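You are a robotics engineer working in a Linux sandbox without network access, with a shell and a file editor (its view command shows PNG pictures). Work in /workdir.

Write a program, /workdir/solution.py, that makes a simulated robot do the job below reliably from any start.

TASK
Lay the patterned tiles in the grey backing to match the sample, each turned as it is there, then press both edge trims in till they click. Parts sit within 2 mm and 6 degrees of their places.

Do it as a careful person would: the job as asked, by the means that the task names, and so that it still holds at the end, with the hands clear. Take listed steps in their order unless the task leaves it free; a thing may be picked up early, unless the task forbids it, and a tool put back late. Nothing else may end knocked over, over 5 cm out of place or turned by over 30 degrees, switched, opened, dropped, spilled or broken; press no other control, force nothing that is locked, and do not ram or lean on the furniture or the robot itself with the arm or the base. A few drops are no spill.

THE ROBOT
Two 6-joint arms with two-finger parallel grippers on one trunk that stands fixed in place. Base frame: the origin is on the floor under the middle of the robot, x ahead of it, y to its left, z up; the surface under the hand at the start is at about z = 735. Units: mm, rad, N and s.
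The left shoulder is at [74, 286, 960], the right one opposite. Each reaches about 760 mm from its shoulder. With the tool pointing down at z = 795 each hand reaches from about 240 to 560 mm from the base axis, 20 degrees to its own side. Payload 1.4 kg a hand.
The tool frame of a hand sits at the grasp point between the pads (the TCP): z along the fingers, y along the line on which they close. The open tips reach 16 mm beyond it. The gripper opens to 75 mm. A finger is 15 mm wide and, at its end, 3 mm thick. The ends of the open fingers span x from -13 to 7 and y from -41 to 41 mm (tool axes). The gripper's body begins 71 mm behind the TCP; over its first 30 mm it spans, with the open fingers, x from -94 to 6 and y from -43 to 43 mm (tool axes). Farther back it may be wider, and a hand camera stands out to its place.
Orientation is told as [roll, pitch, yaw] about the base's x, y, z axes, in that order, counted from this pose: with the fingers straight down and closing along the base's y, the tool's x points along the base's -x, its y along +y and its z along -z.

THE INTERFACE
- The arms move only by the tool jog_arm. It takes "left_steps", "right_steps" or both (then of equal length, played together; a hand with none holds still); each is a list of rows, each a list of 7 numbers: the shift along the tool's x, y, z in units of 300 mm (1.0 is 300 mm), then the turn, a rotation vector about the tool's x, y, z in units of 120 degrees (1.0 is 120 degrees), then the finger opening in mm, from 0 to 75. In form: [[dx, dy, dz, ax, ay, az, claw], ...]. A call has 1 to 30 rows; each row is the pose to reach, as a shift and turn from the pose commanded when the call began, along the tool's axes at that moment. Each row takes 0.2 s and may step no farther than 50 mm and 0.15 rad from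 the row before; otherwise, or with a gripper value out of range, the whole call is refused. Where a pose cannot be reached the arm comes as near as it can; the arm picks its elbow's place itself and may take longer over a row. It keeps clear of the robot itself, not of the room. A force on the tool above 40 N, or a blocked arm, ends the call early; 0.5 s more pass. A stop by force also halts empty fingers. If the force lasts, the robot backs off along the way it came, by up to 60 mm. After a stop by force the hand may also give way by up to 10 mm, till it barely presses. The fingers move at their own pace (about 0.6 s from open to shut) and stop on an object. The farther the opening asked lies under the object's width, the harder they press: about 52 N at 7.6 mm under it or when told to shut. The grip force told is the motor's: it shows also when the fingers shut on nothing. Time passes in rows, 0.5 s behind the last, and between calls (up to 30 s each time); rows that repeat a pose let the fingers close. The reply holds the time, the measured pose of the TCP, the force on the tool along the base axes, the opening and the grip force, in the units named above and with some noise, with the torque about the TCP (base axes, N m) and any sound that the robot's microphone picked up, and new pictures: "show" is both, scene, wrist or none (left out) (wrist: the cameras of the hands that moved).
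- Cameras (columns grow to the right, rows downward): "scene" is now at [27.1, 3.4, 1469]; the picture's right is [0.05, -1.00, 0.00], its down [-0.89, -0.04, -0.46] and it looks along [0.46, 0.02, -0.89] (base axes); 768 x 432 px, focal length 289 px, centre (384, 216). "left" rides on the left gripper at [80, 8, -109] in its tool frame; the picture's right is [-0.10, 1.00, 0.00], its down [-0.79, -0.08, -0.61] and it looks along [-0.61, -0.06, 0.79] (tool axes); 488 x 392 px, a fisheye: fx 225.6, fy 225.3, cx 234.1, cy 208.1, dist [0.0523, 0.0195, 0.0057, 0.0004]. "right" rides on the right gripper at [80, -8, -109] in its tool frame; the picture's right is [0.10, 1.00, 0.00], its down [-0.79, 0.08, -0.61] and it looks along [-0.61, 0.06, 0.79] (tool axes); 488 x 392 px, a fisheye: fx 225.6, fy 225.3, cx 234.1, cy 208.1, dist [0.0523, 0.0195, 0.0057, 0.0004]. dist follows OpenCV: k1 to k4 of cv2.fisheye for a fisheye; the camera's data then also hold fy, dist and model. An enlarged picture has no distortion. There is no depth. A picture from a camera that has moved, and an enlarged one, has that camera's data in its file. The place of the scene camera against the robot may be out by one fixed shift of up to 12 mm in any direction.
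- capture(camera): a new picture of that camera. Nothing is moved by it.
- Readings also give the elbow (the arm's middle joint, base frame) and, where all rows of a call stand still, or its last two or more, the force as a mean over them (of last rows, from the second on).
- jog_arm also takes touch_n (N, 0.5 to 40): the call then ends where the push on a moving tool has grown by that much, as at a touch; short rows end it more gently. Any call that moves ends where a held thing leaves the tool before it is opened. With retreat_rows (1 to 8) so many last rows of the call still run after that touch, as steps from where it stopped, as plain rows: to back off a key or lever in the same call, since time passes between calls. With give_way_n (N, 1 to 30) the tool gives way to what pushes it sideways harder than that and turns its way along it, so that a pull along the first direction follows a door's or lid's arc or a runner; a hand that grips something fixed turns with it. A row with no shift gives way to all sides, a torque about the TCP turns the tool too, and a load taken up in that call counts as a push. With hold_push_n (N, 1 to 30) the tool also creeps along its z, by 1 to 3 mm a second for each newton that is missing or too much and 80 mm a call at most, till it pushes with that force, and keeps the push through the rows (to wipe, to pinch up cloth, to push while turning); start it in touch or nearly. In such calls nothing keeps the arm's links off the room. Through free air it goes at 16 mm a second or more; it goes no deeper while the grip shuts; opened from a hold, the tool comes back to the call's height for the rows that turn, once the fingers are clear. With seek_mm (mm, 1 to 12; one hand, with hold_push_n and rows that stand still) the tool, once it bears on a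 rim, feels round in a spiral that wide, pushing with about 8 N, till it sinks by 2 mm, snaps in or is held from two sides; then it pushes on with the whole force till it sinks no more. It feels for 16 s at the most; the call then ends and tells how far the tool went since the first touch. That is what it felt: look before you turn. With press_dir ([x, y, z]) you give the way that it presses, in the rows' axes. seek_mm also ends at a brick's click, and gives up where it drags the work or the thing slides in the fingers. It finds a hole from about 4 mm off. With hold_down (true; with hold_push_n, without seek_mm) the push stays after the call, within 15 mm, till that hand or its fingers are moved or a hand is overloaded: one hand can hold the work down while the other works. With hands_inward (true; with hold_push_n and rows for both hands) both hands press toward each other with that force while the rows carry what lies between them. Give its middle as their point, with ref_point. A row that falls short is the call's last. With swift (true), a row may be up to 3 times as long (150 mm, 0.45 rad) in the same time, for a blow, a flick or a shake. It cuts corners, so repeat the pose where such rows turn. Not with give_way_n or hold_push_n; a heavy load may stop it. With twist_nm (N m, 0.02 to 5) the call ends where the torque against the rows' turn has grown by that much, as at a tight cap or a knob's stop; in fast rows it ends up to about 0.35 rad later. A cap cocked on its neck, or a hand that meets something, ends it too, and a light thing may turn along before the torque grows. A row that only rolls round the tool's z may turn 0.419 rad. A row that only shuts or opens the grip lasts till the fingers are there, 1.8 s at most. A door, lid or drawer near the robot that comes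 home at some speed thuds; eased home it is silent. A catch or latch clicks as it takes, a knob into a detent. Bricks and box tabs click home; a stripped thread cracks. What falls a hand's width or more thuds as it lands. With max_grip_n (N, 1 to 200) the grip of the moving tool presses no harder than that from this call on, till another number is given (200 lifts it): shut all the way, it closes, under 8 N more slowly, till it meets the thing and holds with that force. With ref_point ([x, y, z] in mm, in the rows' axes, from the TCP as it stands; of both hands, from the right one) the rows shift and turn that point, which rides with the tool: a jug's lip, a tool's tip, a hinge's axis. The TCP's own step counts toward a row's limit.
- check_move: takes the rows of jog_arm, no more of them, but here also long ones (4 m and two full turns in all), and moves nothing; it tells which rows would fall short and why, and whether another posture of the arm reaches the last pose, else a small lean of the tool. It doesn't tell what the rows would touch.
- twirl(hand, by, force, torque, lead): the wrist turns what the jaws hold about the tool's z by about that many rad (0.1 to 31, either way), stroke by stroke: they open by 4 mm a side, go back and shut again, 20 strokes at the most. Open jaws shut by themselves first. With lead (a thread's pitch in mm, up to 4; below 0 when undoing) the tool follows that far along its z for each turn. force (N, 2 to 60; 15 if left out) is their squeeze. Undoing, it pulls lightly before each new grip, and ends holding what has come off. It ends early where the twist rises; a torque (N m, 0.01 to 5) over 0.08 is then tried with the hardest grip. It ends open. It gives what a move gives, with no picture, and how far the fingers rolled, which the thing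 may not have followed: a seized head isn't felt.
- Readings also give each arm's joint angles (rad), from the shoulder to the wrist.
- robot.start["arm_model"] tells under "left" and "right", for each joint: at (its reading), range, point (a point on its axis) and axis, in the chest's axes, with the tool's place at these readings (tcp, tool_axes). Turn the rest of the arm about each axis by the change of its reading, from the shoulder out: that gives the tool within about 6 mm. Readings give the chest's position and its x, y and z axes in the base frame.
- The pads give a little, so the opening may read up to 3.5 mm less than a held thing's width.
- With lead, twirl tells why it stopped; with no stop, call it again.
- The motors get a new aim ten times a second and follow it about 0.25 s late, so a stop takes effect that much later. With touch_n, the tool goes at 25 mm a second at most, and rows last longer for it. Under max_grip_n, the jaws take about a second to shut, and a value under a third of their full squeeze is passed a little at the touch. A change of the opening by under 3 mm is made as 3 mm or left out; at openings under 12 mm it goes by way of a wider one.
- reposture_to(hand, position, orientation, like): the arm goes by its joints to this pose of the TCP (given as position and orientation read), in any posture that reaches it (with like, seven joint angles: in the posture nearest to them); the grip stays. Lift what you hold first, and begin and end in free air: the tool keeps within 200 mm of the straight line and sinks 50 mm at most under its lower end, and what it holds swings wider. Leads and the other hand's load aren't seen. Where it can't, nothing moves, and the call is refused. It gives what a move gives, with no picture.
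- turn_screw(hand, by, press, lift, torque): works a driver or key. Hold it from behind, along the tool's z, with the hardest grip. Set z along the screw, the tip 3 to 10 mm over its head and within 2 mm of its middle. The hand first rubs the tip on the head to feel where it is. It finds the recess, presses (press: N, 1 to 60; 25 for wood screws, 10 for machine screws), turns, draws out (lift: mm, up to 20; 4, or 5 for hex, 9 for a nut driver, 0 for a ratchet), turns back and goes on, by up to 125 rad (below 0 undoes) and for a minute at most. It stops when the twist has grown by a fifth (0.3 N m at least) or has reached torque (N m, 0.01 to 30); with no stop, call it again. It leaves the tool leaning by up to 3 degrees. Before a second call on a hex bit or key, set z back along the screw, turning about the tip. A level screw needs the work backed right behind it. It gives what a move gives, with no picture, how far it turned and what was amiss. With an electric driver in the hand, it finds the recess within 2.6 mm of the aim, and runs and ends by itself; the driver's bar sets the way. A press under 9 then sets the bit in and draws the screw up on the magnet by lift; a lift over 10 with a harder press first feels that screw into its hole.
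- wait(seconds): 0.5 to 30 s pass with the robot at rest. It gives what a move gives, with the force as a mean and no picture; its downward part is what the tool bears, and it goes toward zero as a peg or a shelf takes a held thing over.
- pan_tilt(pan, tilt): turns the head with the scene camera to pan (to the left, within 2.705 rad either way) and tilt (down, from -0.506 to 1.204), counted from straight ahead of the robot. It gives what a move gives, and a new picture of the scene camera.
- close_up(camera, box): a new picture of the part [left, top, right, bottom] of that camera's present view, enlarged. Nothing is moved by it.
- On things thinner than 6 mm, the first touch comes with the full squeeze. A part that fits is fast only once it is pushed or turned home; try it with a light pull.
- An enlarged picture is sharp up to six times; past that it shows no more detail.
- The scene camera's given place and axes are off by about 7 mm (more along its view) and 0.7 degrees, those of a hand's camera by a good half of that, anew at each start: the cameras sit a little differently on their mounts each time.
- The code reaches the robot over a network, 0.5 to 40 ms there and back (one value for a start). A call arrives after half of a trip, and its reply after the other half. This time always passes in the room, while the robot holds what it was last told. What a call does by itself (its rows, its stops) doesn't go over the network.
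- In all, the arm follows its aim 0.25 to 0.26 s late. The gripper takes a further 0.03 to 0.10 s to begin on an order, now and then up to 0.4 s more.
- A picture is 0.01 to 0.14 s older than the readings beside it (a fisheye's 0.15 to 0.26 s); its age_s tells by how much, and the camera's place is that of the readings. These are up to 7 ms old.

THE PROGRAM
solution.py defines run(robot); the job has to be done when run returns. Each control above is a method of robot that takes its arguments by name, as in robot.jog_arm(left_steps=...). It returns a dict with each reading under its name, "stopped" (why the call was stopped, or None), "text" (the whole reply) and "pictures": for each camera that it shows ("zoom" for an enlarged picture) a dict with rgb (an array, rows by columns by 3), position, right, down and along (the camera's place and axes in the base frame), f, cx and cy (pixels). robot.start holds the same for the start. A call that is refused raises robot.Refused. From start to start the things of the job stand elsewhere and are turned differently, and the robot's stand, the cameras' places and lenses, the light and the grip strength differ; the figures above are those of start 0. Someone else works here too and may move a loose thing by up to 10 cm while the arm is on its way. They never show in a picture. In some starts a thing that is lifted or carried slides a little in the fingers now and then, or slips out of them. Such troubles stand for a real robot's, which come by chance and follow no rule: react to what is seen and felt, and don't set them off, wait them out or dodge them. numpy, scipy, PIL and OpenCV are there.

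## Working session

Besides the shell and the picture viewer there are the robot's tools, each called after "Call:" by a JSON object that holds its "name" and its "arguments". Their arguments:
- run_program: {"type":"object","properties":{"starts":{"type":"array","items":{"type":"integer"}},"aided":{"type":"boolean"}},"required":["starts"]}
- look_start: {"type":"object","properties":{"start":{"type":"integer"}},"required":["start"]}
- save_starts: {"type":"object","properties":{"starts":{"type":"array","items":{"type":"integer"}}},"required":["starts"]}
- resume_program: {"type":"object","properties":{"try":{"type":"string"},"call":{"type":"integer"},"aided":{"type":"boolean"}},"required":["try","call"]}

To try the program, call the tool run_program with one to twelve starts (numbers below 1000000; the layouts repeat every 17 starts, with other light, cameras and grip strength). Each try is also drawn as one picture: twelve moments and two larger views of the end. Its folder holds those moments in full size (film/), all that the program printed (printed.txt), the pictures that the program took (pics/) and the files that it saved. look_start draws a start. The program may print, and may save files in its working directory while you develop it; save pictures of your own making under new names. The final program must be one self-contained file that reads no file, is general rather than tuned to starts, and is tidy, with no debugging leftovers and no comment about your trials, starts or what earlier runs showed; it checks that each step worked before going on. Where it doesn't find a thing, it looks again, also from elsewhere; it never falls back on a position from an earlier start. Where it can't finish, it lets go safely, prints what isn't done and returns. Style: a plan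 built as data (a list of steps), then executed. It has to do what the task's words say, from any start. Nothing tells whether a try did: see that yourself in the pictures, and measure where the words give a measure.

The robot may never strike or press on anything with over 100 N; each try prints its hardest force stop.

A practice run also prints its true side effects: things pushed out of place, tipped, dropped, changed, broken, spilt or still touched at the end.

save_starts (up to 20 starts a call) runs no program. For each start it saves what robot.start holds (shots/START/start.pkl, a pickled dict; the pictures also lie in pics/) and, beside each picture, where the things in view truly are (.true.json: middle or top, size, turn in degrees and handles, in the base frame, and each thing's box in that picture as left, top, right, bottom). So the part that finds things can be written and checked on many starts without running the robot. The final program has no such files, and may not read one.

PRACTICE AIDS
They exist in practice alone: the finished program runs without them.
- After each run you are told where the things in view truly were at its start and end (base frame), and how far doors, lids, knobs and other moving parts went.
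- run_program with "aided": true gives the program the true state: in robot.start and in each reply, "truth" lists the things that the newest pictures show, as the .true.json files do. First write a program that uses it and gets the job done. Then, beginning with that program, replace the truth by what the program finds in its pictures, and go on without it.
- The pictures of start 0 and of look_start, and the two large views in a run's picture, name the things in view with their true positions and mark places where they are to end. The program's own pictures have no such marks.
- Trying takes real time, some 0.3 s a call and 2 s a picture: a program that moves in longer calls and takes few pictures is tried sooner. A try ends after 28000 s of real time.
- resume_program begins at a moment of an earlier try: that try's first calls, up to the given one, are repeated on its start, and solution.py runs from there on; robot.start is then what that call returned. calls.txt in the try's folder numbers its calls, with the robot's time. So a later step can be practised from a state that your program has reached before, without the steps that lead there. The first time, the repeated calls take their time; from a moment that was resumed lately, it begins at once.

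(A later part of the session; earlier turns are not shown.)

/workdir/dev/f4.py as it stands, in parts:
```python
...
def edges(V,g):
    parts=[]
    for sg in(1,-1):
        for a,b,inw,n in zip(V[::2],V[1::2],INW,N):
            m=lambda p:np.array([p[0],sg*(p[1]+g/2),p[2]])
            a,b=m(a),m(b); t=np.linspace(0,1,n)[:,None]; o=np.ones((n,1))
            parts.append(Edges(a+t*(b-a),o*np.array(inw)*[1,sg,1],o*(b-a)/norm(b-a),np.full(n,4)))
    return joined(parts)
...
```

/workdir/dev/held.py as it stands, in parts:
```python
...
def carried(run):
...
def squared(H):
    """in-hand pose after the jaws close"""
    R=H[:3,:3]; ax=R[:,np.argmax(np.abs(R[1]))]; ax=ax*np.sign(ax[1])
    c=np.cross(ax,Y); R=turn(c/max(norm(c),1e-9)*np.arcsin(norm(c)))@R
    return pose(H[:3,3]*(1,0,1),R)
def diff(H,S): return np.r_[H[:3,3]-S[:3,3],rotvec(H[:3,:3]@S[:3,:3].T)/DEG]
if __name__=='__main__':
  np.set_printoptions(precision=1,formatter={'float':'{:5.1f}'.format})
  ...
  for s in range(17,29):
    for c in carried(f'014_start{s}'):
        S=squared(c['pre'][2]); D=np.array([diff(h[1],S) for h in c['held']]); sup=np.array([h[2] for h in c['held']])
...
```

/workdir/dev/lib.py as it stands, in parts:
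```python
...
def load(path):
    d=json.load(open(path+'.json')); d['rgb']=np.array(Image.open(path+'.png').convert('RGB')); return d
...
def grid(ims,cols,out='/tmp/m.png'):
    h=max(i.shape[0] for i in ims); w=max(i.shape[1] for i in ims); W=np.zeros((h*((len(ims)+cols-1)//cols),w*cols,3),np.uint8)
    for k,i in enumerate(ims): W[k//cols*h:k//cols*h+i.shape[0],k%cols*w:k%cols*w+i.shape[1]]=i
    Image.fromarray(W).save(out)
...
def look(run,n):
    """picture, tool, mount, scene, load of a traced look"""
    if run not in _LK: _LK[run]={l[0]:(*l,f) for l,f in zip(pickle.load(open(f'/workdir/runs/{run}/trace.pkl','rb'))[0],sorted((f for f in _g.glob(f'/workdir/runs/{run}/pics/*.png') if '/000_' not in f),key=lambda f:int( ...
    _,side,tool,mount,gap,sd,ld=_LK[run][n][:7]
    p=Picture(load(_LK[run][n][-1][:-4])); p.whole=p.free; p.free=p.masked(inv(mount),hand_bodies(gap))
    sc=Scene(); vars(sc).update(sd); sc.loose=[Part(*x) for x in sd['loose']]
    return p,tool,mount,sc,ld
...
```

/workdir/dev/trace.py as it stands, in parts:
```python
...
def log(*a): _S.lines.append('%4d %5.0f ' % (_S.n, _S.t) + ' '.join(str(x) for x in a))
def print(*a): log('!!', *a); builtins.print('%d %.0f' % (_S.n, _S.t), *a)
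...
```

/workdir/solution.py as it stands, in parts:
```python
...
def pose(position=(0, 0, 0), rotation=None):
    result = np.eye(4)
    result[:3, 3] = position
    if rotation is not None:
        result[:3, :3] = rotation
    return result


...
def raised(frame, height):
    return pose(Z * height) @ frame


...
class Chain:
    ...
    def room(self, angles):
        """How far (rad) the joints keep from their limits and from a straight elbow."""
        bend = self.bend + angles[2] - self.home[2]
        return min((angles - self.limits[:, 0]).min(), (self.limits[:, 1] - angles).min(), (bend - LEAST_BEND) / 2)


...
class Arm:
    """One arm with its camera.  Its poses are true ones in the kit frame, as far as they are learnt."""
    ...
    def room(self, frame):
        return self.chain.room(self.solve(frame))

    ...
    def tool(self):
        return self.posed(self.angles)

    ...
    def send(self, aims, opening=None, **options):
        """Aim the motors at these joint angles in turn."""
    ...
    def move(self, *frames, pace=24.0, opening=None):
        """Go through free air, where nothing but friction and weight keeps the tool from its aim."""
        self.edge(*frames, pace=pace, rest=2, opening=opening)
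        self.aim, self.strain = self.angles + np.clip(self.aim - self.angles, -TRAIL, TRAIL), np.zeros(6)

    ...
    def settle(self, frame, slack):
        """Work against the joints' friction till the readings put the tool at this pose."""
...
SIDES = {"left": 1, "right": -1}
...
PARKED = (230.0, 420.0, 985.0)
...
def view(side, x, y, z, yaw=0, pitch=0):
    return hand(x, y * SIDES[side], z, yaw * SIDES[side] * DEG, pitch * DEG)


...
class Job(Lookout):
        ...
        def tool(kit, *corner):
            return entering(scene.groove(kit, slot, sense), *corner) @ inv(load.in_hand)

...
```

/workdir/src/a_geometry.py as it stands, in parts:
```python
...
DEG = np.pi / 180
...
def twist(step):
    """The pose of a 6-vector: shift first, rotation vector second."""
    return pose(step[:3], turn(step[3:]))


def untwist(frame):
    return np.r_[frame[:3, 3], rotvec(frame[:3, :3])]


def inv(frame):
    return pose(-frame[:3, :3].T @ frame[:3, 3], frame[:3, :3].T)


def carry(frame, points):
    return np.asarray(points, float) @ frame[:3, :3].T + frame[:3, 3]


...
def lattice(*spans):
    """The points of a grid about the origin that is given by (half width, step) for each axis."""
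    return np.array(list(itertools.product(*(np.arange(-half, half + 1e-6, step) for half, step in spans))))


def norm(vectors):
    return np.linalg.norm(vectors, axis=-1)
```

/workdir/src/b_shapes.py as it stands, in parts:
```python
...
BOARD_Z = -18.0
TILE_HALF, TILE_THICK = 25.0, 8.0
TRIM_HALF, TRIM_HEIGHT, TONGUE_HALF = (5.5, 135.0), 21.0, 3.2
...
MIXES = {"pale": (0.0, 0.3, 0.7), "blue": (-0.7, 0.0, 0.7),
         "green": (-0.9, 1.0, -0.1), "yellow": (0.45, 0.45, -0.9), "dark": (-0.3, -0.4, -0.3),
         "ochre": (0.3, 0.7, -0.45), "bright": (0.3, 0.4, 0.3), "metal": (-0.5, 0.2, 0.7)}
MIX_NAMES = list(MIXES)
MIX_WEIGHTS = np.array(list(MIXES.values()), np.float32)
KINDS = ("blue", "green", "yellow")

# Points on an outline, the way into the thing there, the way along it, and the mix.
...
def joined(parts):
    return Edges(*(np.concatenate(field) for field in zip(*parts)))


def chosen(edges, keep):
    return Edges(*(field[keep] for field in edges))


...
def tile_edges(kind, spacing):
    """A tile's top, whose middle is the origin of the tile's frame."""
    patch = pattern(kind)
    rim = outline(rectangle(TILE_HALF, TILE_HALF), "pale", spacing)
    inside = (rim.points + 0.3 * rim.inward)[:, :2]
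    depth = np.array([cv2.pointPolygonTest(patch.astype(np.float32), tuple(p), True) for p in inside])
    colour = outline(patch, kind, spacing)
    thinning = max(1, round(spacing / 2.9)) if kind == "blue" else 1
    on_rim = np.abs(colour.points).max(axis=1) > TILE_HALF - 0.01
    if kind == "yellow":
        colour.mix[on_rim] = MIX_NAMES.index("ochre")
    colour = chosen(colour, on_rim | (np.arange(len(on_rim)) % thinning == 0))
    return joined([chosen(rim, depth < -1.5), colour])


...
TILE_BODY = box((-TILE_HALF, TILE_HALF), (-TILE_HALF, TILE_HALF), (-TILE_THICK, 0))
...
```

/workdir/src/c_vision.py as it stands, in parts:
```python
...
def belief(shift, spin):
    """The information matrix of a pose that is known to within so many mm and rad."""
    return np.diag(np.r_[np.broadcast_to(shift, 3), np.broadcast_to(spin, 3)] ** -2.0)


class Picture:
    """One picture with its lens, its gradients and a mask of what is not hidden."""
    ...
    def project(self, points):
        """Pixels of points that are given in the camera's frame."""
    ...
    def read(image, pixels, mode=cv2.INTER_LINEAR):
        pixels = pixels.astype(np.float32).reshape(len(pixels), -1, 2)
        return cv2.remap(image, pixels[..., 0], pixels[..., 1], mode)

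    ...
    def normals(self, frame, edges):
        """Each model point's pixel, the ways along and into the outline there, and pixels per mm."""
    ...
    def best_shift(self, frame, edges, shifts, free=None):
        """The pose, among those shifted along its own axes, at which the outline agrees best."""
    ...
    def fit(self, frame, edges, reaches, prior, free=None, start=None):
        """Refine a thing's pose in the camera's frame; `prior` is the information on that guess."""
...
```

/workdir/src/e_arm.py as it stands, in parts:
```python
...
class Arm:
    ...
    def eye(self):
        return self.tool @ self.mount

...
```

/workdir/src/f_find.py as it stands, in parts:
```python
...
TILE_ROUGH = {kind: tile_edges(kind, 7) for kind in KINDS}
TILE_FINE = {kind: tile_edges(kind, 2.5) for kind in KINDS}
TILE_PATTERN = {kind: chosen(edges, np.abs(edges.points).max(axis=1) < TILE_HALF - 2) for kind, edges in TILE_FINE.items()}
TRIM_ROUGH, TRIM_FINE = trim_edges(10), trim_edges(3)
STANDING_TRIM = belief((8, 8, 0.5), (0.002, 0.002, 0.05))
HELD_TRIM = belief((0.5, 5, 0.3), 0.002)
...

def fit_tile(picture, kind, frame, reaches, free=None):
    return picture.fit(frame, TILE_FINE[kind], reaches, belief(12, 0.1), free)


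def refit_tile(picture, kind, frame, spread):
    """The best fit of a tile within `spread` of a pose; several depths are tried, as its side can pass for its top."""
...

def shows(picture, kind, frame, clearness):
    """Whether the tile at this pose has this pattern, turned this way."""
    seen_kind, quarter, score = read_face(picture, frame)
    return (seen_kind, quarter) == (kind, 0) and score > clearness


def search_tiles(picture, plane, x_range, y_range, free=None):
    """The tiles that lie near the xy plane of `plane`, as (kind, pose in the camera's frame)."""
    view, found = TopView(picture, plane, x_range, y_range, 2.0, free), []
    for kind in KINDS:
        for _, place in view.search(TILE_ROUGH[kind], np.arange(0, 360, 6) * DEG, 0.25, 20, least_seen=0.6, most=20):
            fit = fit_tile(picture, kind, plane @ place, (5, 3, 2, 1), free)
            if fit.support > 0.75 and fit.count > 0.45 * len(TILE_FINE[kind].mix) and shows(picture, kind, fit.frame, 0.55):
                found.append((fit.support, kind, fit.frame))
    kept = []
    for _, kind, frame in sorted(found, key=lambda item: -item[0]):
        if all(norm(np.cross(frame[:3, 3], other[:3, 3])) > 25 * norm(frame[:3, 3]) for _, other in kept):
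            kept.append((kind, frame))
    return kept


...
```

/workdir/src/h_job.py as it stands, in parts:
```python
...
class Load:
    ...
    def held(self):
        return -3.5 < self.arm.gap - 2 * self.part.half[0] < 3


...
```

```bash
cd /workdir; cat dev/build.sh; cp solution.py dev/solution_014.py; cat > dev/x_still.py <<'E'


import pickle
def run(robot):
    rng = np.random.default_rng(1); out = []
    arms = {s: Arm(robot, s) for s in SIDES}
    for s, a in arms.items(): a.move(view(s, *PARKED))
    for s, a in arms.items():
        for x, y, yaw, pitch in [(340, 60, 0, 0), (420, 0, 0, 0), (490, 100, 60, 0), (560, 120, 0, -30), (400, 200, -80, 0)]:
            f = view(s, x, y, 860, yaw, pitch)
            if a.room(f) < 0.05: continue
            for k in range(6):
                g = pose(np.r_[rng.uniform(-3, 3, 2), 0]) @ f
                a.move(raised(g, 18)); a.move(raised(g, 1.5), pace=6)
                try: a.settle(g, 0.45)
                except Trouble: pass
                rec = dict(side=s, x=x, k=k, aim=a.aim.copy(), strain=a.strain.copy(), angles=a.angles.copy(), p=a.tool[:3, 3], after=[])
                share = (1, 0.5, 0)[k % 3]
                aim = a.angles + share * (a.aim - a.angles)
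                for j in range(3):
                    a.send([aim] * (1 if j < 2 else 4), (49, 57, 65)[j])
                    rec['after'].append((a.angles.copy(), a.tool[:3, 3]))
                rec['share'] = share; out.append(rec)
        a.move(view(s, *PARKED))
    pickle.dump(out, open('still.pkl', 'wb'))
E
dev/build.sh dev/x_still.py
```

```text
#!/bin/bash
cd /workdir; cat src/*.py "$@" > solution.py; python3 -m py_compile solution.py && wc -l solution.py
1636 solution.py
```

Call:
{"name": "run_program", "arguments": {"starts": [22,25]}}

```text
start 22: the program ran to its end; ended at 511 s after 417 calls; force stops 0; side effects: none; picture: runs/015_start22/film.png
truly, at the start (base frame, mm): yellow patterned tile middle [485.0, -200.0, 759.0], turned 87.0 degrees; blue patterned tile middle [395.0, 250.0, 759.0], turned -93.0 degrees; green patterned tile middle [440.0, 340.0, 759.0], turned 177.0 degrees; blue patterned tile middle [440.0, -290.0, 759.0], turned -177.0 degrees; yellow patterned tile middle [485.0, 250.0, 759.0], turned -90.0 degrees; blue patterned tile middle [395.0, -200.0, 759.0], turned 3.0 degrees; yellow patterned tile middle [530.0, -290.0, 759.0], turned -93.0 degrees; green patterned tile middle [575.0, -200.0, 759.0], turned -180.0 degrees; yellow patterned tile middle [575.0, 250.0, 759.0], turned 93.0 degrees; blue patterned tile middle [530.0, 340.0, 759.0], turned 90.0 degrees; aluminium edge trim middle [595.0, 25.0, 757.0], turned -90.0 degrees; aluminium edge trim middle [640.0, 25.0, 757.0], turned -90.0 degrees; grey tile backing middle [465.0, 25.0, 758.0], turned -90.0 degrees; tiling kit board middle [565.0, 25.0, 745.0], turned -90.0 degrees
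truly, at the end (base frame, mm): yellow patterned tile middle [485.0, -200.0, 759.0], turned 87.0 degrees; blue patterned tile middle [395.0, 250.0, 759.0], turned -93.0 degrees; green patterned tile middle [440.0, 340.0, 759.0], turned 177.0 degrees; blue patterned tile middle [440.0, -290.0, 759.0], turned -177.0 degrees; yellow patterned tile middle [485.0, 250.0, 759.0], turned -90.0 degrees; blue patterned tile middle [395.0, -200.0, 759.0], turned 3.0 degrees; yellow patterned tile middle [530.0, -290.0, 759.0], turned -93.0 degrees; green patterned tile middle [575.0, -200.0, 759.0], turned -180.0 degrees; yellow patterned tile middle [575.0, 250.0, 759.0], turned 93.0 degrees; blue patterned tile middle [530.0, 340.0, 759.0], turned 90.0 degrees; aluminium edge trim middle [595.0, 25.0, 757.0], turned -90.0 degrees; aluminium edge trim middle [640.0, 25.0, 757.0], turned -90.0 degrees; orange work t-shirt middle [460.0, -604.0, 776.0], its own corners (two of the hem, then the upper outer ends) [[324.0, -560.0, 737.0], [460.0, -586.0, 736.0], [374.0, -681.0, 738.0], [390.0, -525.0, 736.0]], the middle of its top edge [599.0, -613.0, 744.0], 13% lying open

start 25: the program ran to its end; ended at 514 s after 417 calls; force stops 0; side effects: none; picture: runs/015_start25/film.png
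truly, at the start (base frame, mm): yellow patterned tile middle [385.0, -200.0, 759.0], turned 87.0 degrees; blue patterned tile middle [295.0, 250.0, 759.0], turned -93.0 degrees; green patterned tile middle [340.0, 340.0, 759.0], turned 177.0 degrees; blue patterned tile middle [340.0, -290.0, 759.0], turned -177.0 degrees; yellow patterned tile middle [385.0, 250.0, 759.0], turned -90.0 degrees; blue patterned tile middle [295.0, -200.0, 759.0], turned 3.0 degrees; yellow patterned tile middle [430.0, -290.0, 759.0], turned -93.0 degrees; green patterned tile middle [475.0, -200.0, 759.0], turned -180.0 degrees; yellow patterned tile middle [475.0, 250.0, 759.0], turned 93.0 degrees; blue patterned tile middle [430.0, 340.0, 759.0], turned 90.0 degrees; aluminium edge trim middle [495.0, 25.0, 757.0], turned -90.0 degrees; aluminium edge trim middle [540.0, 25.0, 757.0], turned -90.0 degrees; grey tile backing middle [365.0, 25.0, 758.0], turned -90.0 degrees; tiling kit board middle [465.0, 25.0, 745.0], turned -90.0 degrees; finished border sample middle [660.0, 25.0, 830.0], turned -90.0 degrees
truly, at the end (base frame, mm): yellow patterned tile middle [385.0, -200.0, 759.0], turned 87.0 degrees; blue patterned tile middle [295.0, 250.0, 759.0], turned -93.0 degrees; green patterned tile middle [340.0, 340.0, 759.0], turned 177.0 degrees; blue patterned tile middle [340.0, -290.0, 759.0], turned -177.0 degrees; yellow patterned tile middle [385.0, 250.0, 759.0], turned -90.0 degrees; blue patterned tile middle [295.0, -200.0, 759.0], turned 3.0 degrees; yellow patterned tile middle [430.0, -290.0, 759.0], turned -93.0 degrees; green patterned tile middle [475.0, -200.0, 759.0], turned -180.0 degrees; yellow patterned tile middle [475.0, 250.0, 759.0], turned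 93.0 degrees; blue patterned tile middle [430.0, 340.0, 759.0], turned 90.0 degrees; aluminium edge trim middle [495.0, 25.0, 757.0], turned -90.0 degrees; aluminium edge trim middle [540.0, 25.0, 757.0], turned -90.0 degrees; orange work t-shirt middle [360.0, -604.0, 776.0], its own corners (two of the hem, then the upper outer ends) [[224.0, -560.0, 737.0], [360.0, -586.0, 736.0], [274.0, -681.0, 738.0], [290.0, -525.0, 736.0]], the middle of its top edge [499.0, -613.0, 744.0], 13% lying open
```

```bash
cd /workdir; cat > /tmp/c.py <<'E'
exec(open('dev/lib.py').read())
np.set_printoptions(precision=1,formatter={'float':'{:5.1f}'.format})
R=[r for s in (22,25) for r in pickle.load(open(f'runs/015_start{s}/still.pkl','rb'))]
for sh in (1,.5,0):
    D=np.array([[a[1]-r['p'] for a in r['after']] for r in R if r['share']==sh])
    print(sh,len(D),'xy',[np.percentile(norm(D[:,j,:2]),[50,90,100]) for j in range(3)],'z',np.percentile(D[:,2,2],[0,50,100]))
for r in R[:36]: print(r['side'][0],r['x'],'%.1f'%r['share'],1000*(r['aim']-r['angles']),1000*(r['after'][2][0]-r['angles']),r['after'][0][1]-r['p'],r['after'][2][1]-r['p'])
E
python3 /tmp/c.py
```

```text
1 32 xy [array([  0.4,   0.8,   1.0]), array([  0.5,   1.0,   1.4]), array([  0.6,   1.4,   1.6])] z [ -3.0   0.3   3.4]
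0.5 32 xy [array([  0.4,   1.2,   1.9]), array([  0.5,   1.2,   1.4]), array([  0.4,   1.3,   1.5])] z [ -2.5   0.1   3.3]
0 32 xy [array([  0.6,   1.1,   2.4]), array([  0.7,   1.1,   2.4]), array([  0.7,   1.2,   2.2])] z [ -1.9   0.0   4.5]
l 340 1.0 [ -0.9  -4.0  -1.4   1.9  -3.5  -6.0] [ -0.1  -0.9   0.1  -1.3  -0.0  -4.1] [ -0.1  -0.3   0.2] [  0.3  -0.0   0.3]
l 340 0.5 [  1.3   0.5   2.1  -0.0  -3.3  -1.2] [ -0.6  -0.3  -1.9  -0.7   0.3  -0.1] [  0.8  -0.2   0.5] [  0.8  -0.2   0.5]
l 340 0.0 [  2.6  -4.8   2.2  -3.4  -3.1  -1.4] [ -1.6   0.3   5.6  -3.6  -0.2  -1.0] [ -0.5   0.9  -1.4] [ -0.4   1.0  -1.4]
l 340 1.0 [ -2.6  -4.7  -3.3   3.7  -3.9  -5.2] [  0.4   0.6  -6.9   8.6  -0.1  -0.9] [ -0.0   0.1   1.4] [ -0.1  -0.1   1.5]
l 340 0.5 [ -0.6  -1.0  -2.0   3.8  -3.4  -2.1] [ -0.4  -0.0   0.1   0.1   0.2  -0.1] [  0.2   0.3  -0.0] [  0.1   0.2  -0.0]
l 340 0.0 [ -3.7   6.2   0.8  -1.6  -3.2  -2.0] [  1.0   3.0   1.9  -2.8  -0.4  -1.8] [ -0.5   0.4  -0.9] [ -0.4  -0.1  -1.5]
l 490 1.0 [  0.7   3.4   8.7  -3.6  -1.8   0.2] [ -1.1   5.7   0.8  -0.1  -1.6  -1.0] [  0.4   0.4  -1.8] [ -0.5   0.5  -2.7]
l 490 0.5 [  2.4   1.8   4.9  -5.1   4.8   1.4] [  0.0   0.0   0.0   0.0   0.0   0.0] [  0.1   0.3  -0.0] [  0.0   0.0   0.0]
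l 490 0.0 [  1.7   4.6   2.0  -0.8   5.3  -0.1] [  0.2  -0.8   0.1  -1.4   1.9  -0.1] [  0.1   0.8   0.3] [  0.4   0.1   0.3]
l 490 1.0 [  1.6  -3.7  -8.4   7.3   2.5  -1.8] [  0.3  -0.9  -2.8   3.7   0.0  -2.1] [ -0.0  -0.1   1.1] [ -0.3  -0.0   1.1]
l 490 0.5 [ -0.6  -2.0   0.8  -2.1   1.9   1.5] [  0.1   1.1   7.1  -6.0  -0.0  -0.0] [ -1.6   0.0  -2.9] [ -0.4   0.1  -2.3]
l 490 0.0 [ -0.5  12.6 -11.6   7.3   3.5   2.0] [ -0.3   0.6  -4.9   3.6  -1.8  -1.9] [ -0.3  -0.8   1.1] [  0.2  -0.2   1.0]
l 560 1.0 [  0.2  -5.6  -3.7  -0.9  -0.2  -1.6] [  0.4  -0.0   0.0   0.1  -0.1   0.0] [ -0.1  -0.2  -0.0] [ -0.1  -0.2  -0.0]
l 560 0.5 [  1.6  -4.7   0.5  -2.1   0.7   0.1] [ -0.0  -0.4   3.3  -3.6  -0.0   0.0] [  0.1   0.1  -0.6] [ -0.0   0.0  -0.6]
l 560 0.0 [  0.0  -8.4   4.6  -6.0   0.6   1.3] [  1.1   0.8  -5.3   5.3   1.2  -0.0] [  0.0  -0.4   0.8] [  0.0  -0.4   0.9]
l 560 1.0 [  0.1  -0.4  -0.4   0.7  -0.6   0.1] [ -0.1  -0.6  -4.8   1.5   0.1  -0.1] [  0.2  -0.5   0.4] [  0.9  -0.3   1.8]
l 560 0.5 [  2.6   3.5   0.2   1.5   5.7   7.4] [  0.1  -0.1  -0.4  -2.3   1.7   3.1] [  0.5  -0.4   0.3] [  0.7  -0.2   0.4]
l 560 0.0 [ -0.4   7.5  -1.6   1.9   3.8   1.4] [  1.1  -0.3   0.4   0.5   0.3  -0.1] [ -0.4  -0.5  -0.0] [ -0.4  -0.4  -0.0]
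l 400 1.0 [ -1.6  -6.2  -3.3   3.5  -2.2  -4.9] [ -0.3  -2.5   0.1  -0.9   0.0  -6.1] [  0.2   0.2   0.4] [  0.7   0.0   0.8]
l 400 0.5 [ -2.1  -3.7  -1.6   3.8  -3.7  -6.0] [  0.4   0.2  -4.5   4.3  -0.2   0.2] [  0.0   0.1  -0.0] [  0.3  -0.3   1.0]
l 400 0.0 [  0.7  -2.7   0.0  -5.3  -6.5  -0.9] [ -1.4   0.6  -0.4  -0.8  -0.3  -0.1] [  0.4   0.5  -0.1] [  0.4   0.3  -0.2]
l 400 1.0 [ -0.7  -4.5  -2.1   1.5   0.7  -4.5] [ -0.2  -1.4  -3.4   0.2   0.0  -7.0] [  0.5  -0.0   0.2] [  1.4  -0.3   1.2]
l 400 0.5 [  2.2   2.7   7.3  -9.1   7.0   5.7] [  1.6  -0.9   7.9  -6.9   5.1   0.1] [ -0.6   0.6  -1.4] [ -0.6   0.6  -1.4]
l 400 0.0 [ -1.8   5.4   4.2  -3.9   1.5   1.1] [  1.2  -0.4   1.8   0.1   0.4  -2.0] [ -0.8  -0.1  -0.6] [ -0.5  -0.1  -0.2]
r 340 1.0 [  0.9  -3.4  -3.5   2.8  -1.4   4.9] [  0.0  -0.1  -1.2   2.9  -0.0  -2.1] [ -0.3  -0.5   0.8] [ -0.3  -0.3   0.4]
r 340 0.5 [ -3.3  -5.7   3.0   0.0  -5.3  -4.8] [ -2.6  -0.9  -0.5   1.4  -5.8  -2.0] [ -0.4   0.5   0.1] [ -0.0  -0.1   0.6]
r 340 0.0 [ -1.9   2.2   2.9  -0.5   3.1  -4.2] [  0.9  -0.9  -2.7   1.9  -0.0  -0.1] [  0.1   0.4   1.0] [  0.1   0.5   1.0]
r 340 1.0 [  1.4  -4.2   1.4   1.6   2.9  -1.5] [  0.0  -3.1  -3.0   2.4   2.0   0.1] [  0.7   0.1   0.5] [  0.7   0.1   1.7]
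r 340 0.5 [ -0.9  -4.5  -4.2   2.5   1.0   0.5] [ -1.2  -0.7   0.1  -1.4  -0.4   2.0] [ -0.4   0.7   0.5] [  0.5  -0.0   0.2]
r 340 0.0 [  1.0   8.1  -1.0   0.8  -4.5   5.9] [ -1.0   2.1  -0.7   1.2  -2.5  -1.8] [ -0.3   0.0  -0.6] [ -0.2  -0.2  -0.5]
r 490 1.0 [  0.4   0.1  -3.8   2.6   0.1  -1.2] [  1.8   0.5  -3.1   3.8   1.4  -0.1] [ -0.7   0.1   0.2] [ -0.4   0.5   0.5]
r 490 0.5 [  1.7   9.0  -4.1   0.4   1.5  -1.4] [ -0.0  -0.1   3.1  -4.9   0.2  -0.0] [  0.2   0.2  -0.5] [  0.4   0.1  -0.7]
r 490 0.0 [  1.9   0.4  -2.0   3.4   3.1   6.0] [ -0.3   0.3  -3.5   1.2   0.1   2.1] [  0.6  -0.0   0.8] [  0.7   0.1   0.7]
r 490 1.0 [ -0.9   3.5   0.1   0.8   3.5  -3.0] [  0.4  -0.2  -0.4  -0.3  -0.2   0.1] [ -0.1   0.2  -0.0] [  0.1   0.3   0.2]
r 490 0.5 [ -1.6   2.8   8.8  -4.7  -0.1  -3.5] [ -0.2  -1.2   3.6  -3.1   0.1   0.2] [ -0.3  -0.2  -1.1] [  0.0  -0.1  -0.4]
r 490 0.0 [ -1.8  -3.8   1.9   1.7  -0.4   1.0] [  0.2   1.3 -13.4   9.2  -0.1  -0.2] [  0.9   0.5   2.9] [  0.9   0.4   2.8]
```

```bash
cd /workdir; cat > dev/zf.py <<'E'
exec(open('dev/lib.py').read())
_R={}
def refit_of(run,n):
    if run not in _R: _R[run]={r[0]:r for r in pickle.load(open(f'runs/{run}/trace.pkl','rb'))[3]}
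    return _R[run][n]
def crop(p,items,g,label,size=520):
    px=p.project(carry(g,TILE_BODY)); lo,hi=px.min(0)-15,px.max(0)+15; c=(lo+hi)/2; h=(hi-lo).max()/2; s=size/(2*h)
    M=np.array([[s,0,-s*(c[0]-h)],[0,s,-s*(c[1]-h)]]); im=cv2.warpAffine(np.clip(p.rgb,0,255).astype(np.uint8),M,(size,size),flags=cv2.INTER_CUBIC)
    for T,P,col in items:
        for u in p.project(carry(T,P)): cv2.circle(im,tuple(np.round((M@np.r_[u,1])*8).astype(int).tolist()),8,col,-1,cv2.LINE_AA,3)
    cv2.putText(im,label,(5,20),0,.6,(255,0,0),2); return im
if __name__=='__main__':
    ims=[]
    for a in sys.argv[2:]:
        s,n=a.split(':'); run=s if '_' in s else '014_start'+s; n=int(n); p=look(run,n)[0]; _,k,f,sp,g,sup=refit_of(run,n)
        ims.append(crop(p,[(g,TILE_FINE[k].points,(255,0,0))],g,'%s %.2f'%(a,sup)))
    grid(ims,int(sys.argv[1]))
E
python3 dev/zf.py 3 20:99 21:74 19:307 20:104 21:80 19:312
```

```text
(no output)
```

View /tmp/m.png

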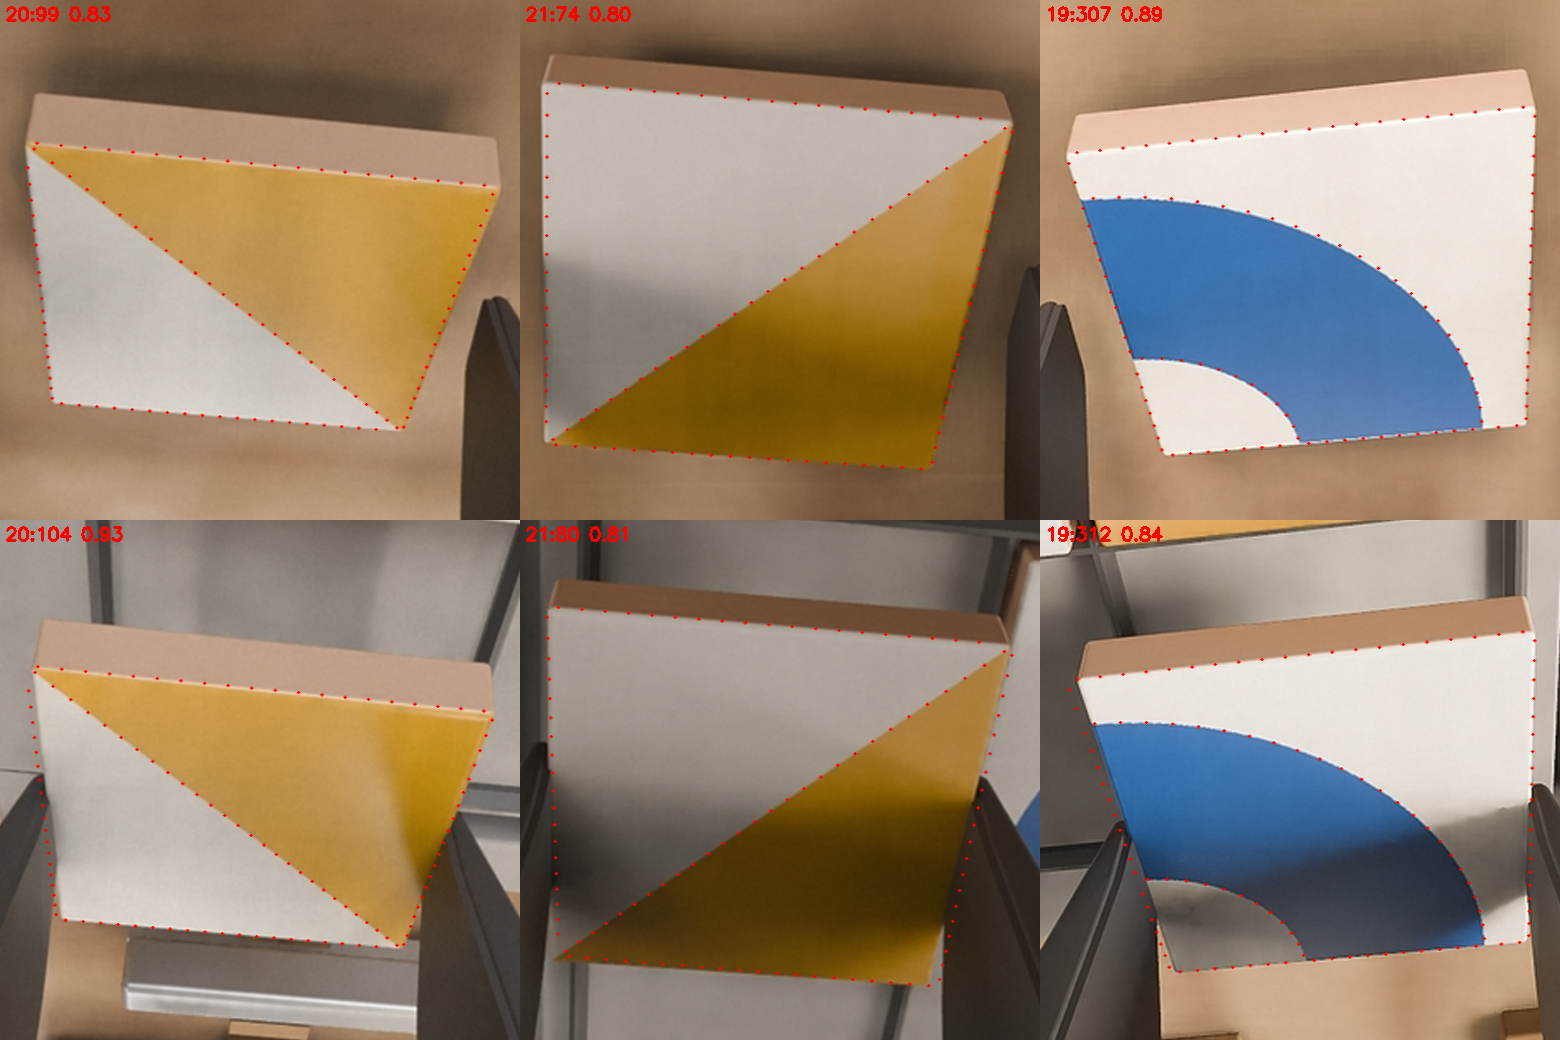

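```bash
cd /workdir; cat > dev/bench.py <<'E'
exec(open('dev/held.py').read().split("if __name__")[0])
import os
def dataset(runs):
    """pairs of pre-grasp and held views, and views of laid tiles"""
    pairs=[]; laid=[]
    for run in runs:
        looks,_,jogs,refits=pickle.load(open(f'runs/{run}/trace.pkl','rb')); L={l[0]:l for l in looks}; R={r[0]:r for r in refits}
        for c in carried(run):
            n=c['pre'][0]; before=[j for j in jogs if j[0]<n and j[1]==c['side']][-1]; after=[j for j in jogs if j[0]>n and j[5]<52][0]
            d=np.array(after[3])-before[3]
            if norm(d)>10: continue
            hs=[h[0] for h in c['held']]; hs=sorted({hs[0],hs[min(1,len(hs)-1)],hs[-1]})
            pairs.append(dict(run=run,kind=c['pre'][1],pre=n,held=hs,shift=L[n][2][:3,:3].T@d,start=R[n][4],mount=L[n][3],up=L[n][2][2,:3]))
        for line in open(f'runs/{run}/log.txt'):
            w=line.split()
            if len(w)>2 and w[2]=='miss' and int(w[0]) in R:
                n=int(w[0]); g=R[n]; e=untwist(inv(g[2])@g[4])/U
                if norm(e[3:5])<2.5 and g[5]>.65 and abs(e[2])<3.5: laid.append(dict(run=run,kind=g[1],n=n,seat=g[2]))
    return pairs,laid
_P={}
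def pic(run,n):
    return look(run,n)[0]
E
cat > /tmp/c.py <<'E'
exec(open('dev/bench.py').read())
pairs,laid=dataset([f'014_start{s}' for s in range(17,29)])
print(len(pairs),len(laid))
def variant(free_pol,mask):
    def find_edges(self, frame, edges, reach):
        pixels, along, normal, scale = self.normals(frame, edges)
        span = np.clip(reach * scale, 2.0, 30.0)
        steps = np.linspace(-1, 1, 41 if span.max() > 10 else 21)
        track = pixels[:, None] + (span[:, None] * steps)[..., None] * normal[:, None]
        slope = sum(self.read(self.slopes[k], track + side * along[:, None], cv2.INTER_CUBIC) * normal[:, None, k:k + 1] for k in (0, 1) for side in (-0.8, 0.8)) / 2
        rise = np.einsum("nsc,nc->ns", slope, MIX_WEIGHTS[edges.mix])
        if free_pol and reach<=free_pol: rise=norm(slope)/1.7
        peaks = (rise[:, 1:-1] >= rise[:, :-2]) & (rise[:, 1:-1] > rise[:, 2:]) & (rise[:, 1:-1] > 1.5)
        if mask: peaks&=self.read(self.free,track[:,1:-1],cv2.INTER_NEAREST)>0
        best = 1 + np.argmax(peaks * np.sqrt(np.abs(rise[:, 1:-1])) * np.exp(-steps[1:-1] ** 2), axis=1)
        before, top, after = (rise[np.arange(len(best)), best + k] for k in (-1, 0, 1))
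        shift = np.clip((before - after) / (2 * (before - 2 * top + after) - 1e-6), -1, 1)
        offset = span * (steps[best] + shift * (steps[1] - steps[0]))
        return pixels + offset[:, None] * normal, normal, peaks.any(axis=1), span
    return find_edges
def lowered(dz):
    out={}
    for k,e in TILE_FINE.items():
        P=e.points.copy(); P[np.abs(P).max(1)>24.99,2]-=dz; out[k]=e._replace(points=P)
    return out
V={'old':(variant(0,0),lowered(0)),'mask':(variant(0,1),lowered(0)),'free1.5':(variant(1.5,1),lowered(0)),'free2.5':(variant(2.5,1),lowered(0)),'free1.5z':(variant(1.5,1),lowered(.5)),'free2.5z':(variant(2.5,1),lowered(.5))}
res={v:([],[]) for v in V}
def f(v,p,k,g,sp):
    Picture.find_edges=V[v][0]; s=p.best_shift(g,TILE_ROUGH[k],lattice((sp,.5),(sp,.5),(0,1))); return p.fit(s,V[v][1][k],(2.5,1.5,0.8,0.8),belief(12,.1))
for c in pairs:
    P=[pic(c['run'],n) for n in [c['pre']]+c['held']]
    for v in V:
        a=f(v,P[0],c['kind'],c['start'],0); S=squared(pose(-c['shift'])@c['mount']@a.frame)
        for p in P[1:]:
            b=f(v,p,c['kind'],inv(c['mount'])@S,3); res[v][0].append(np.r_[diff(c['mount']@b.frame,S),a.support,b.support])
for c in laid:
    p=pic(c['run'],c['n'])
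    for v in V:
        b=f(v,p,c['kind'],c['seat'],2); res[v][1].append(np.r_[untwist(inv(c['seat'])@b.frame)/U,b.support])
for v in V:
    A,B=map(np.array,res[v]); print(v,'held med',np.median(A,0),'p90',np.percentile(np.abs(A-np.median(A,0)),90,axis=0)[:6],'p98',np.percentile(np.abs(A-np.median(A,0)),98,axis=0)[:3]); print('     laid',np.median(B,0),np.percentile(np.abs(B-np.median(B,0)),90,axis=0))
E
time python3 /tmp/c.py
```

```text
112 105
old held med [ 0.39  0.01 -0.41  0.12  0.15  0.05  0.94  0.92] p90 [1.31 0.24 1.42 0.89 1.   0.56] p98 [2.15 0.46 2.77]
     laid [ 0.03  0.21 -0.06 -0.04  0.04  0.02  1.  ] [0.57 0.73 0.33 0.41 0.32 0.43 0.08]
mask held med [ 0.39  0.01 -0.4   0.11  0.15  0.05  0.94  0.92] p90 [1.31 0.25 1.41 0.96 1.   0.58] p98 [2.23 0.47 2.78]
     laid [ 0.03  0.21 -0.06 -0.04  0.04  0.02  1.  ] [0.57 0.73 0.33 0.41 0.32 0.43 0.08]
free1.5 held med [ 0.34  0.04 -0.39 -0.    0.21 -0.01  0.97  0.95] p90 [1.27 0.25 1.29 1.07 1.06 0.61] p98 [2.15 0.43 2.99]
     laid [-0.01  0.22  0.01 -0.12  0.04  0.01  1.  ] [0.61 0.82 0.32 0.55 0.59 0.45 0.08]
free2.5 held med [ 0.35  0.04 -0.36 -0.03  0.2  -0.02  0.97  0.96] p90 [1.25 0.24 1.36 1.04 1.06 0.61] p98 [2.15 0.41 2.95]
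     laid [-0.01  0.21  0.01 -0.12  0.04  0.01  1.  ] [0.61 0.82 0.32 0.55 0.59 0.45 0.08]
free1.5z held med [ 0.01 -0.01  0.01 -0.07  0.05 -0.05  0.99  0.98] p90 [1.14 0.32 1.15 0.74 0.5  0.49] p98 [2.24 0.44 1.69]
     laid [-0.06  0.21  0.43 -0.01 -0.04  0.01  1.  ] [0.59 0.76 0.28 0.52 0.33 0.44 0.1 ]
free2.5z held med [ 0.04 -0.01  0.   -0.07  0.04 -0.05  0.99  0.98] p90 [1.17 0.32 1.18 0.74 0.75 0.51] p98 [3.23 0.44 1.78]
     laid [-0.08  0.21  0.44 -0.01 -0.03  0.01  1.  ] [0.63 0.76 0.28 0.49 0.36 0.45 0.12]
real	0m26.960s
user	0m26.382s
sys	0m0.288s
```

```bash
cd /workdir; python3 - <<'E'
import re
def sub(f,a,b):
    s=open(f).read(); assert s.count(a)==1,(f,a,s.count(a)); open(f,'w').write(s.replace(a,b))
sub('src/b_shapes.py','''TILE_HALF, TILE_THICK = 25.0, 8.0''','''TILE_HALF, TILE_THICK, TILE_BEVEL = 25.0, 8.0, 0.4''')
sub('src/b_shapes.py','''MIX_WEIGHTS = np.array(list(MIXES.values()), np.float32)
''','''MIX_WEIGHTS = np.array(list(MIXES.values()), np.float32)
ANY_MIX = -1
''')
sub('src/b_shapes.py','''    return joined([chosen(rim, depth < -1.5), colour])
''','''    edges = joined([chosen(rim, depth < -1.5), colour])
    edges.points[np.abs(edges.points).max(axis=1) > TILE_HALF - 0.01, 2] = -TILE_BEVEL
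    return edges
''')
sub('src/c_vision.py','''        rise = np.einsum("nsc,nc->ns", slope, MIX_WEIGHTS[edges.mix])
''','''        rise = np.einsum("nsc,nc->ns", slope, MIX_WEIGHTS[edges.mix])
        rise = np.where(edges.mix[:, None] == ANY_MIX, 0.6 * norm(slope), rise)
''')
sub('src/f_find.py','''TILE_PATTERN = {''','''TILE_PLAIN = {kind: edges._replace(mix=np.full_like(edges.mix, ANY_MIX)) for kind, edges in TILE_FINE.items()}
TILE_PATTERN = {''')
sub('src/f_find.py','''STANDING_TRIM =''','''LOOSE_TILE = belief(12, 0.1)
STANDING_TRIM =''')
s=open('src/f_find.py').read()
a=s.index('def fit_tile('); b=s.index('def shows(')
s=s[:a]+'''def refit_tile(picture, kind, frame, spread, prior=LOOSE_TILE, depths=(0, 7, -7, 15, -15)):
    """The best fit of a tile within `spread` of a pose; several depths are tried, as its side can pass for its top."""
    shifts, ray = lattice((spread, 1), (spread, 1), (0, 1)), frame[:3, 3] / norm(frame[:3, 3])
    best, most = frame, 0
    for depth in depths:
        start = picture.best_shift(pose(ray * depth) @ frame, TILE_ROUGH[kind], shifts)
        fit = picture.fit(start, TILE_FINE[kind], (4, 2.5, 1.5), prior)
        if fit.count * (1 - abs(depth) / 150) > most:
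            best, most = fit.frame, fit.count * (1 - abs(depth) / 150)
            if fit.support > 0.92:
                break
    return picture.fit(best, TILE_PLAIN[kind], (1.5, 0.8, 0.8), prior)


def fit_held_tile(picture, kind, frame, closing):
    """The fit of a tile between the pads, which can only slide and pivot; `closing` is its axis across them."""
    spin = np.where(np.arange(3) == closing, 0.05, 0.002)

    def fit(pivot, shifts, doubt):
        start = picture.best_shift(frame @ twist(np.r_[0, 0, 0, np.eye(3)[closing] * pivot]), TILE_ROUGH[kind], shifts)
        prior = belief(np.where(np.arange(3) == closing, 0.1, (doubt, doubt, 5)), spin)
        start = picture.fit(frame, TILE_FINE[kind], (2, 1.5), prior, start=start).frame
        return picture.fit(frame, TILE_PLAIN[kind], (1.2, 0.8, 0.8), prior, start=start)

    best = fit(0, lattice((0, 1), (0, 1), (4, 0.5)), 0.15)
    if best.support < 0.85:
        slides = lattice(*[(0 if axis == closing else 8, 1) for axis in range(3)])
        slid = max((fit(pivot * DEG, slides, 5) for pivot in (0, -7, 7, -15, 15)), key=lambda other: other.count)
        best = slid if slid.support > best.support + 0.08 else best
    return best


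'''+s[b:]
s=s.replace('fit = fit_tile(picture, kind, plane @ place, (5, 3, 2, 1), free)','fit = picture.fit(plane @ place, TILE_FINE[kind], (5, 3, 2, 1), LOOSE_TILE, free)')
open('src/f_find.py','w').write(s)
E
cat > /tmp/c.py <<'E'
exec(open('dev/bench.py').read())
pairs,laid=dataset([f'014_start{s}' for s in range(17,29)])
A=[];B=[];C=[];PRE=[]
for c in pairs:
    p=pic(c['run'],c['pre']); R={r[0]:r for r in pickle.load(open(f"runs/{c['run']}/trace.pkl",'rb'))[3]}
    a=refit_tile(p,c['kind'],R[c['pre']][2],3); S=squared(pose(-c['shift'])@c['mount']@a.frame); H=S; D=[]
    PRE.append(np.r_[diff(c['mount']@a.frame,c['mount']@c['start']),a.support])
    for n in c['held']:
        b=fit_held_tile(pic(c['run'],n),c['kind'],inv(c['mount'])@squared(H),int(np.argmax(np.abs(H[1,:3])))); H=c['mount']@b.frame
        D.append(np.r_[diff(H,S),a.support,b.support])
    D=np.array(D); A+=list(D); C.append(np.ptp(D,axis=0))
    if np.abs(D[:,:3]).max()>2 or D[:,7].min()<.8 or np.ptp(D[:,:3],axis=0).max()>1: print(c['run'][-2:],c['kind'][0],c['pre'],c['held'],c['shift'],'\n',D)
for c in laid:
    b=refit_tile(pic(c['run'],c['n']),c['kind'],c['seat'],8,depths=(0,-5)); B.append(np.r_[untwist(inv(c['seat'])@b.frame)/U,b.support])
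A,B,C,PRE=map(np.array,(A,B,C,PRE)); print('held med',np.median(A,0),'p90',np.percentile(np.abs(A-np.median(A,0)),90,axis=0)[:6],'p98',np.percentile(np.abs(A-np.median(A,0)),98,axis=0)[:3]); print('     laid',np.median(B,0),np.percentile(np.abs(B-np.median(B,0)),90,axis=0),np.abs(B-np.median(B,0)).max(0)); print('spread',np.percentile(C,90,axis=0)); print('pre',np.abs(PRE).max(0),PRE[:,6].min())
E
time python3 /tmp/c.py
```

```text
20 b 39 [45, 50, 79] [-1.03  0.33  1.28] 
 [[-0.25 -0.01 -1.22 -0.01  0.86  0.01  0.98  0.89]
 [-0.28 -0.01 -1.19 -0.01  0.83  0.01  0.98  0.89]
 [-1.14 -0.02  0.23 -0.01  0.15  0.05  0.98  1.  ]]
20 g 281 [286, 294, 300] [0.2 0.2 0. ] 
 [[ 0.04  0.02  1.17 -0.   -0.49  0.01  1.    0.95]
 [ 0.98 -0.04 -0.22  0.01  0.12 -0.03  1.    0.96]
 [ 1.   -0.04 -0.29  0.    0.09 -0.03  1.    0.96]]
22 y 180 [184, 190] [-0.1   0.6  -0.39] 
 [[ 2.1   0.02 -3.21  0.01  1.25 -0.04  0.9   0.75]
 [ 2.1   0.02 -3.26  0.01  1.46 -0.05  0.9   0.73]]
23 y 202 [207, 214] [2.8  0.35 1.51] 
 [[ 2.2   0.03  0.66 -0.03 -0.34  0.07  1.    1.  ]
 [ 2.19  0.    0.66 -0.03 -0.35  0.06  1.    1.  ]]
23 g 311 [317, 321, 345] [5.95 5.75 4.05] 
 [[ 3.12  0.04 -3.14  0.03  0.23 -0.03  0.98  0.74]
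 [ 3.34 -0.07 -2.86 -0.02 -0.12  0.06  0.98  0.93]
 [ 3.32 -0.07 -2.86 -0.01 -0.27  0.04  0.98  0.94]]
27 g 212 [216, 221] [-0.08  0.4  -0.02] 
 [[-1.45 -0.07  2.83  0.01  2.63  0.01  1.    1.  ]
 [-1.47 -0.06  2.85  0.01  2.6   0.    1.    1.  ]]
held med [ 0.03  0.01  0.08  0.   -0.02 -0.    0.99  0.97] p90 [0.81 0.07 1.14 0.04 0.79 0.08] p98 [2.08 0.1  2.75]
     laid [-0.06  0.19  0.35 -0.02 -0.02  0.    1.  ] [0.6  0.79 0.3  0.52 0.34 0.47 0.09] [1.33 1.15 0.83 2.84 2.69 0.76 0.36]
spread [0.14 0.03 0.21 0.01 0.19 0.02 0.   0.07]
pre [1.08 0.59 1.98 1.09 1.04 0.68 1.  ] 0.8962264150943396
real	0m12.290s
user	0m11.716s
sys	0m0.721s
```

```bash
cd /workdir; cat > /tmp/d.py <<'E'
exec(open('dev/bench.py').read()); exec(open('dev/zf.py').read().split("if __name__")[0].split('\n',1)[1])
pairs,laid=dataset([f'014_start{s}' for s in (20,22,23)]); ims=[]
for c in pairs:
    if (c['run'][-2:],c['pre']) not in [('22',180),('20',281),('23',311)]: continue
    p=pic(c['run'],c['pre']); a=refit_tile(p,c['kind'],refit_of(c['run'],c['pre'])[2],3); S=squared(pose(-c['shift'])@c['mount']@a.frame); H=S
    ims.append(crop(p,[(a.frame,TILE_FINE[c['kind']].points,(255,0,0))],a.frame,'%d %.2f'%(c['pre'],a.support),480))
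    for n in c['held'][:2]:
        p=pic(c['run'],n); b=fit_held_tile(p,c['kind'],inv(c['mount'])@squared(H),int(np.argmax(np.abs(H[1,:3])))); H=c['mount']@b.frame
        ims.append(crop(p,[(b.frame,TILE_FINE[c['kind']].points,(255,0,0))],b.frame,'%d %.2f'%(n,b.support),480))
grid(ims,3)
E
python3 /tmp/d.py
```

```text
(no output)
```

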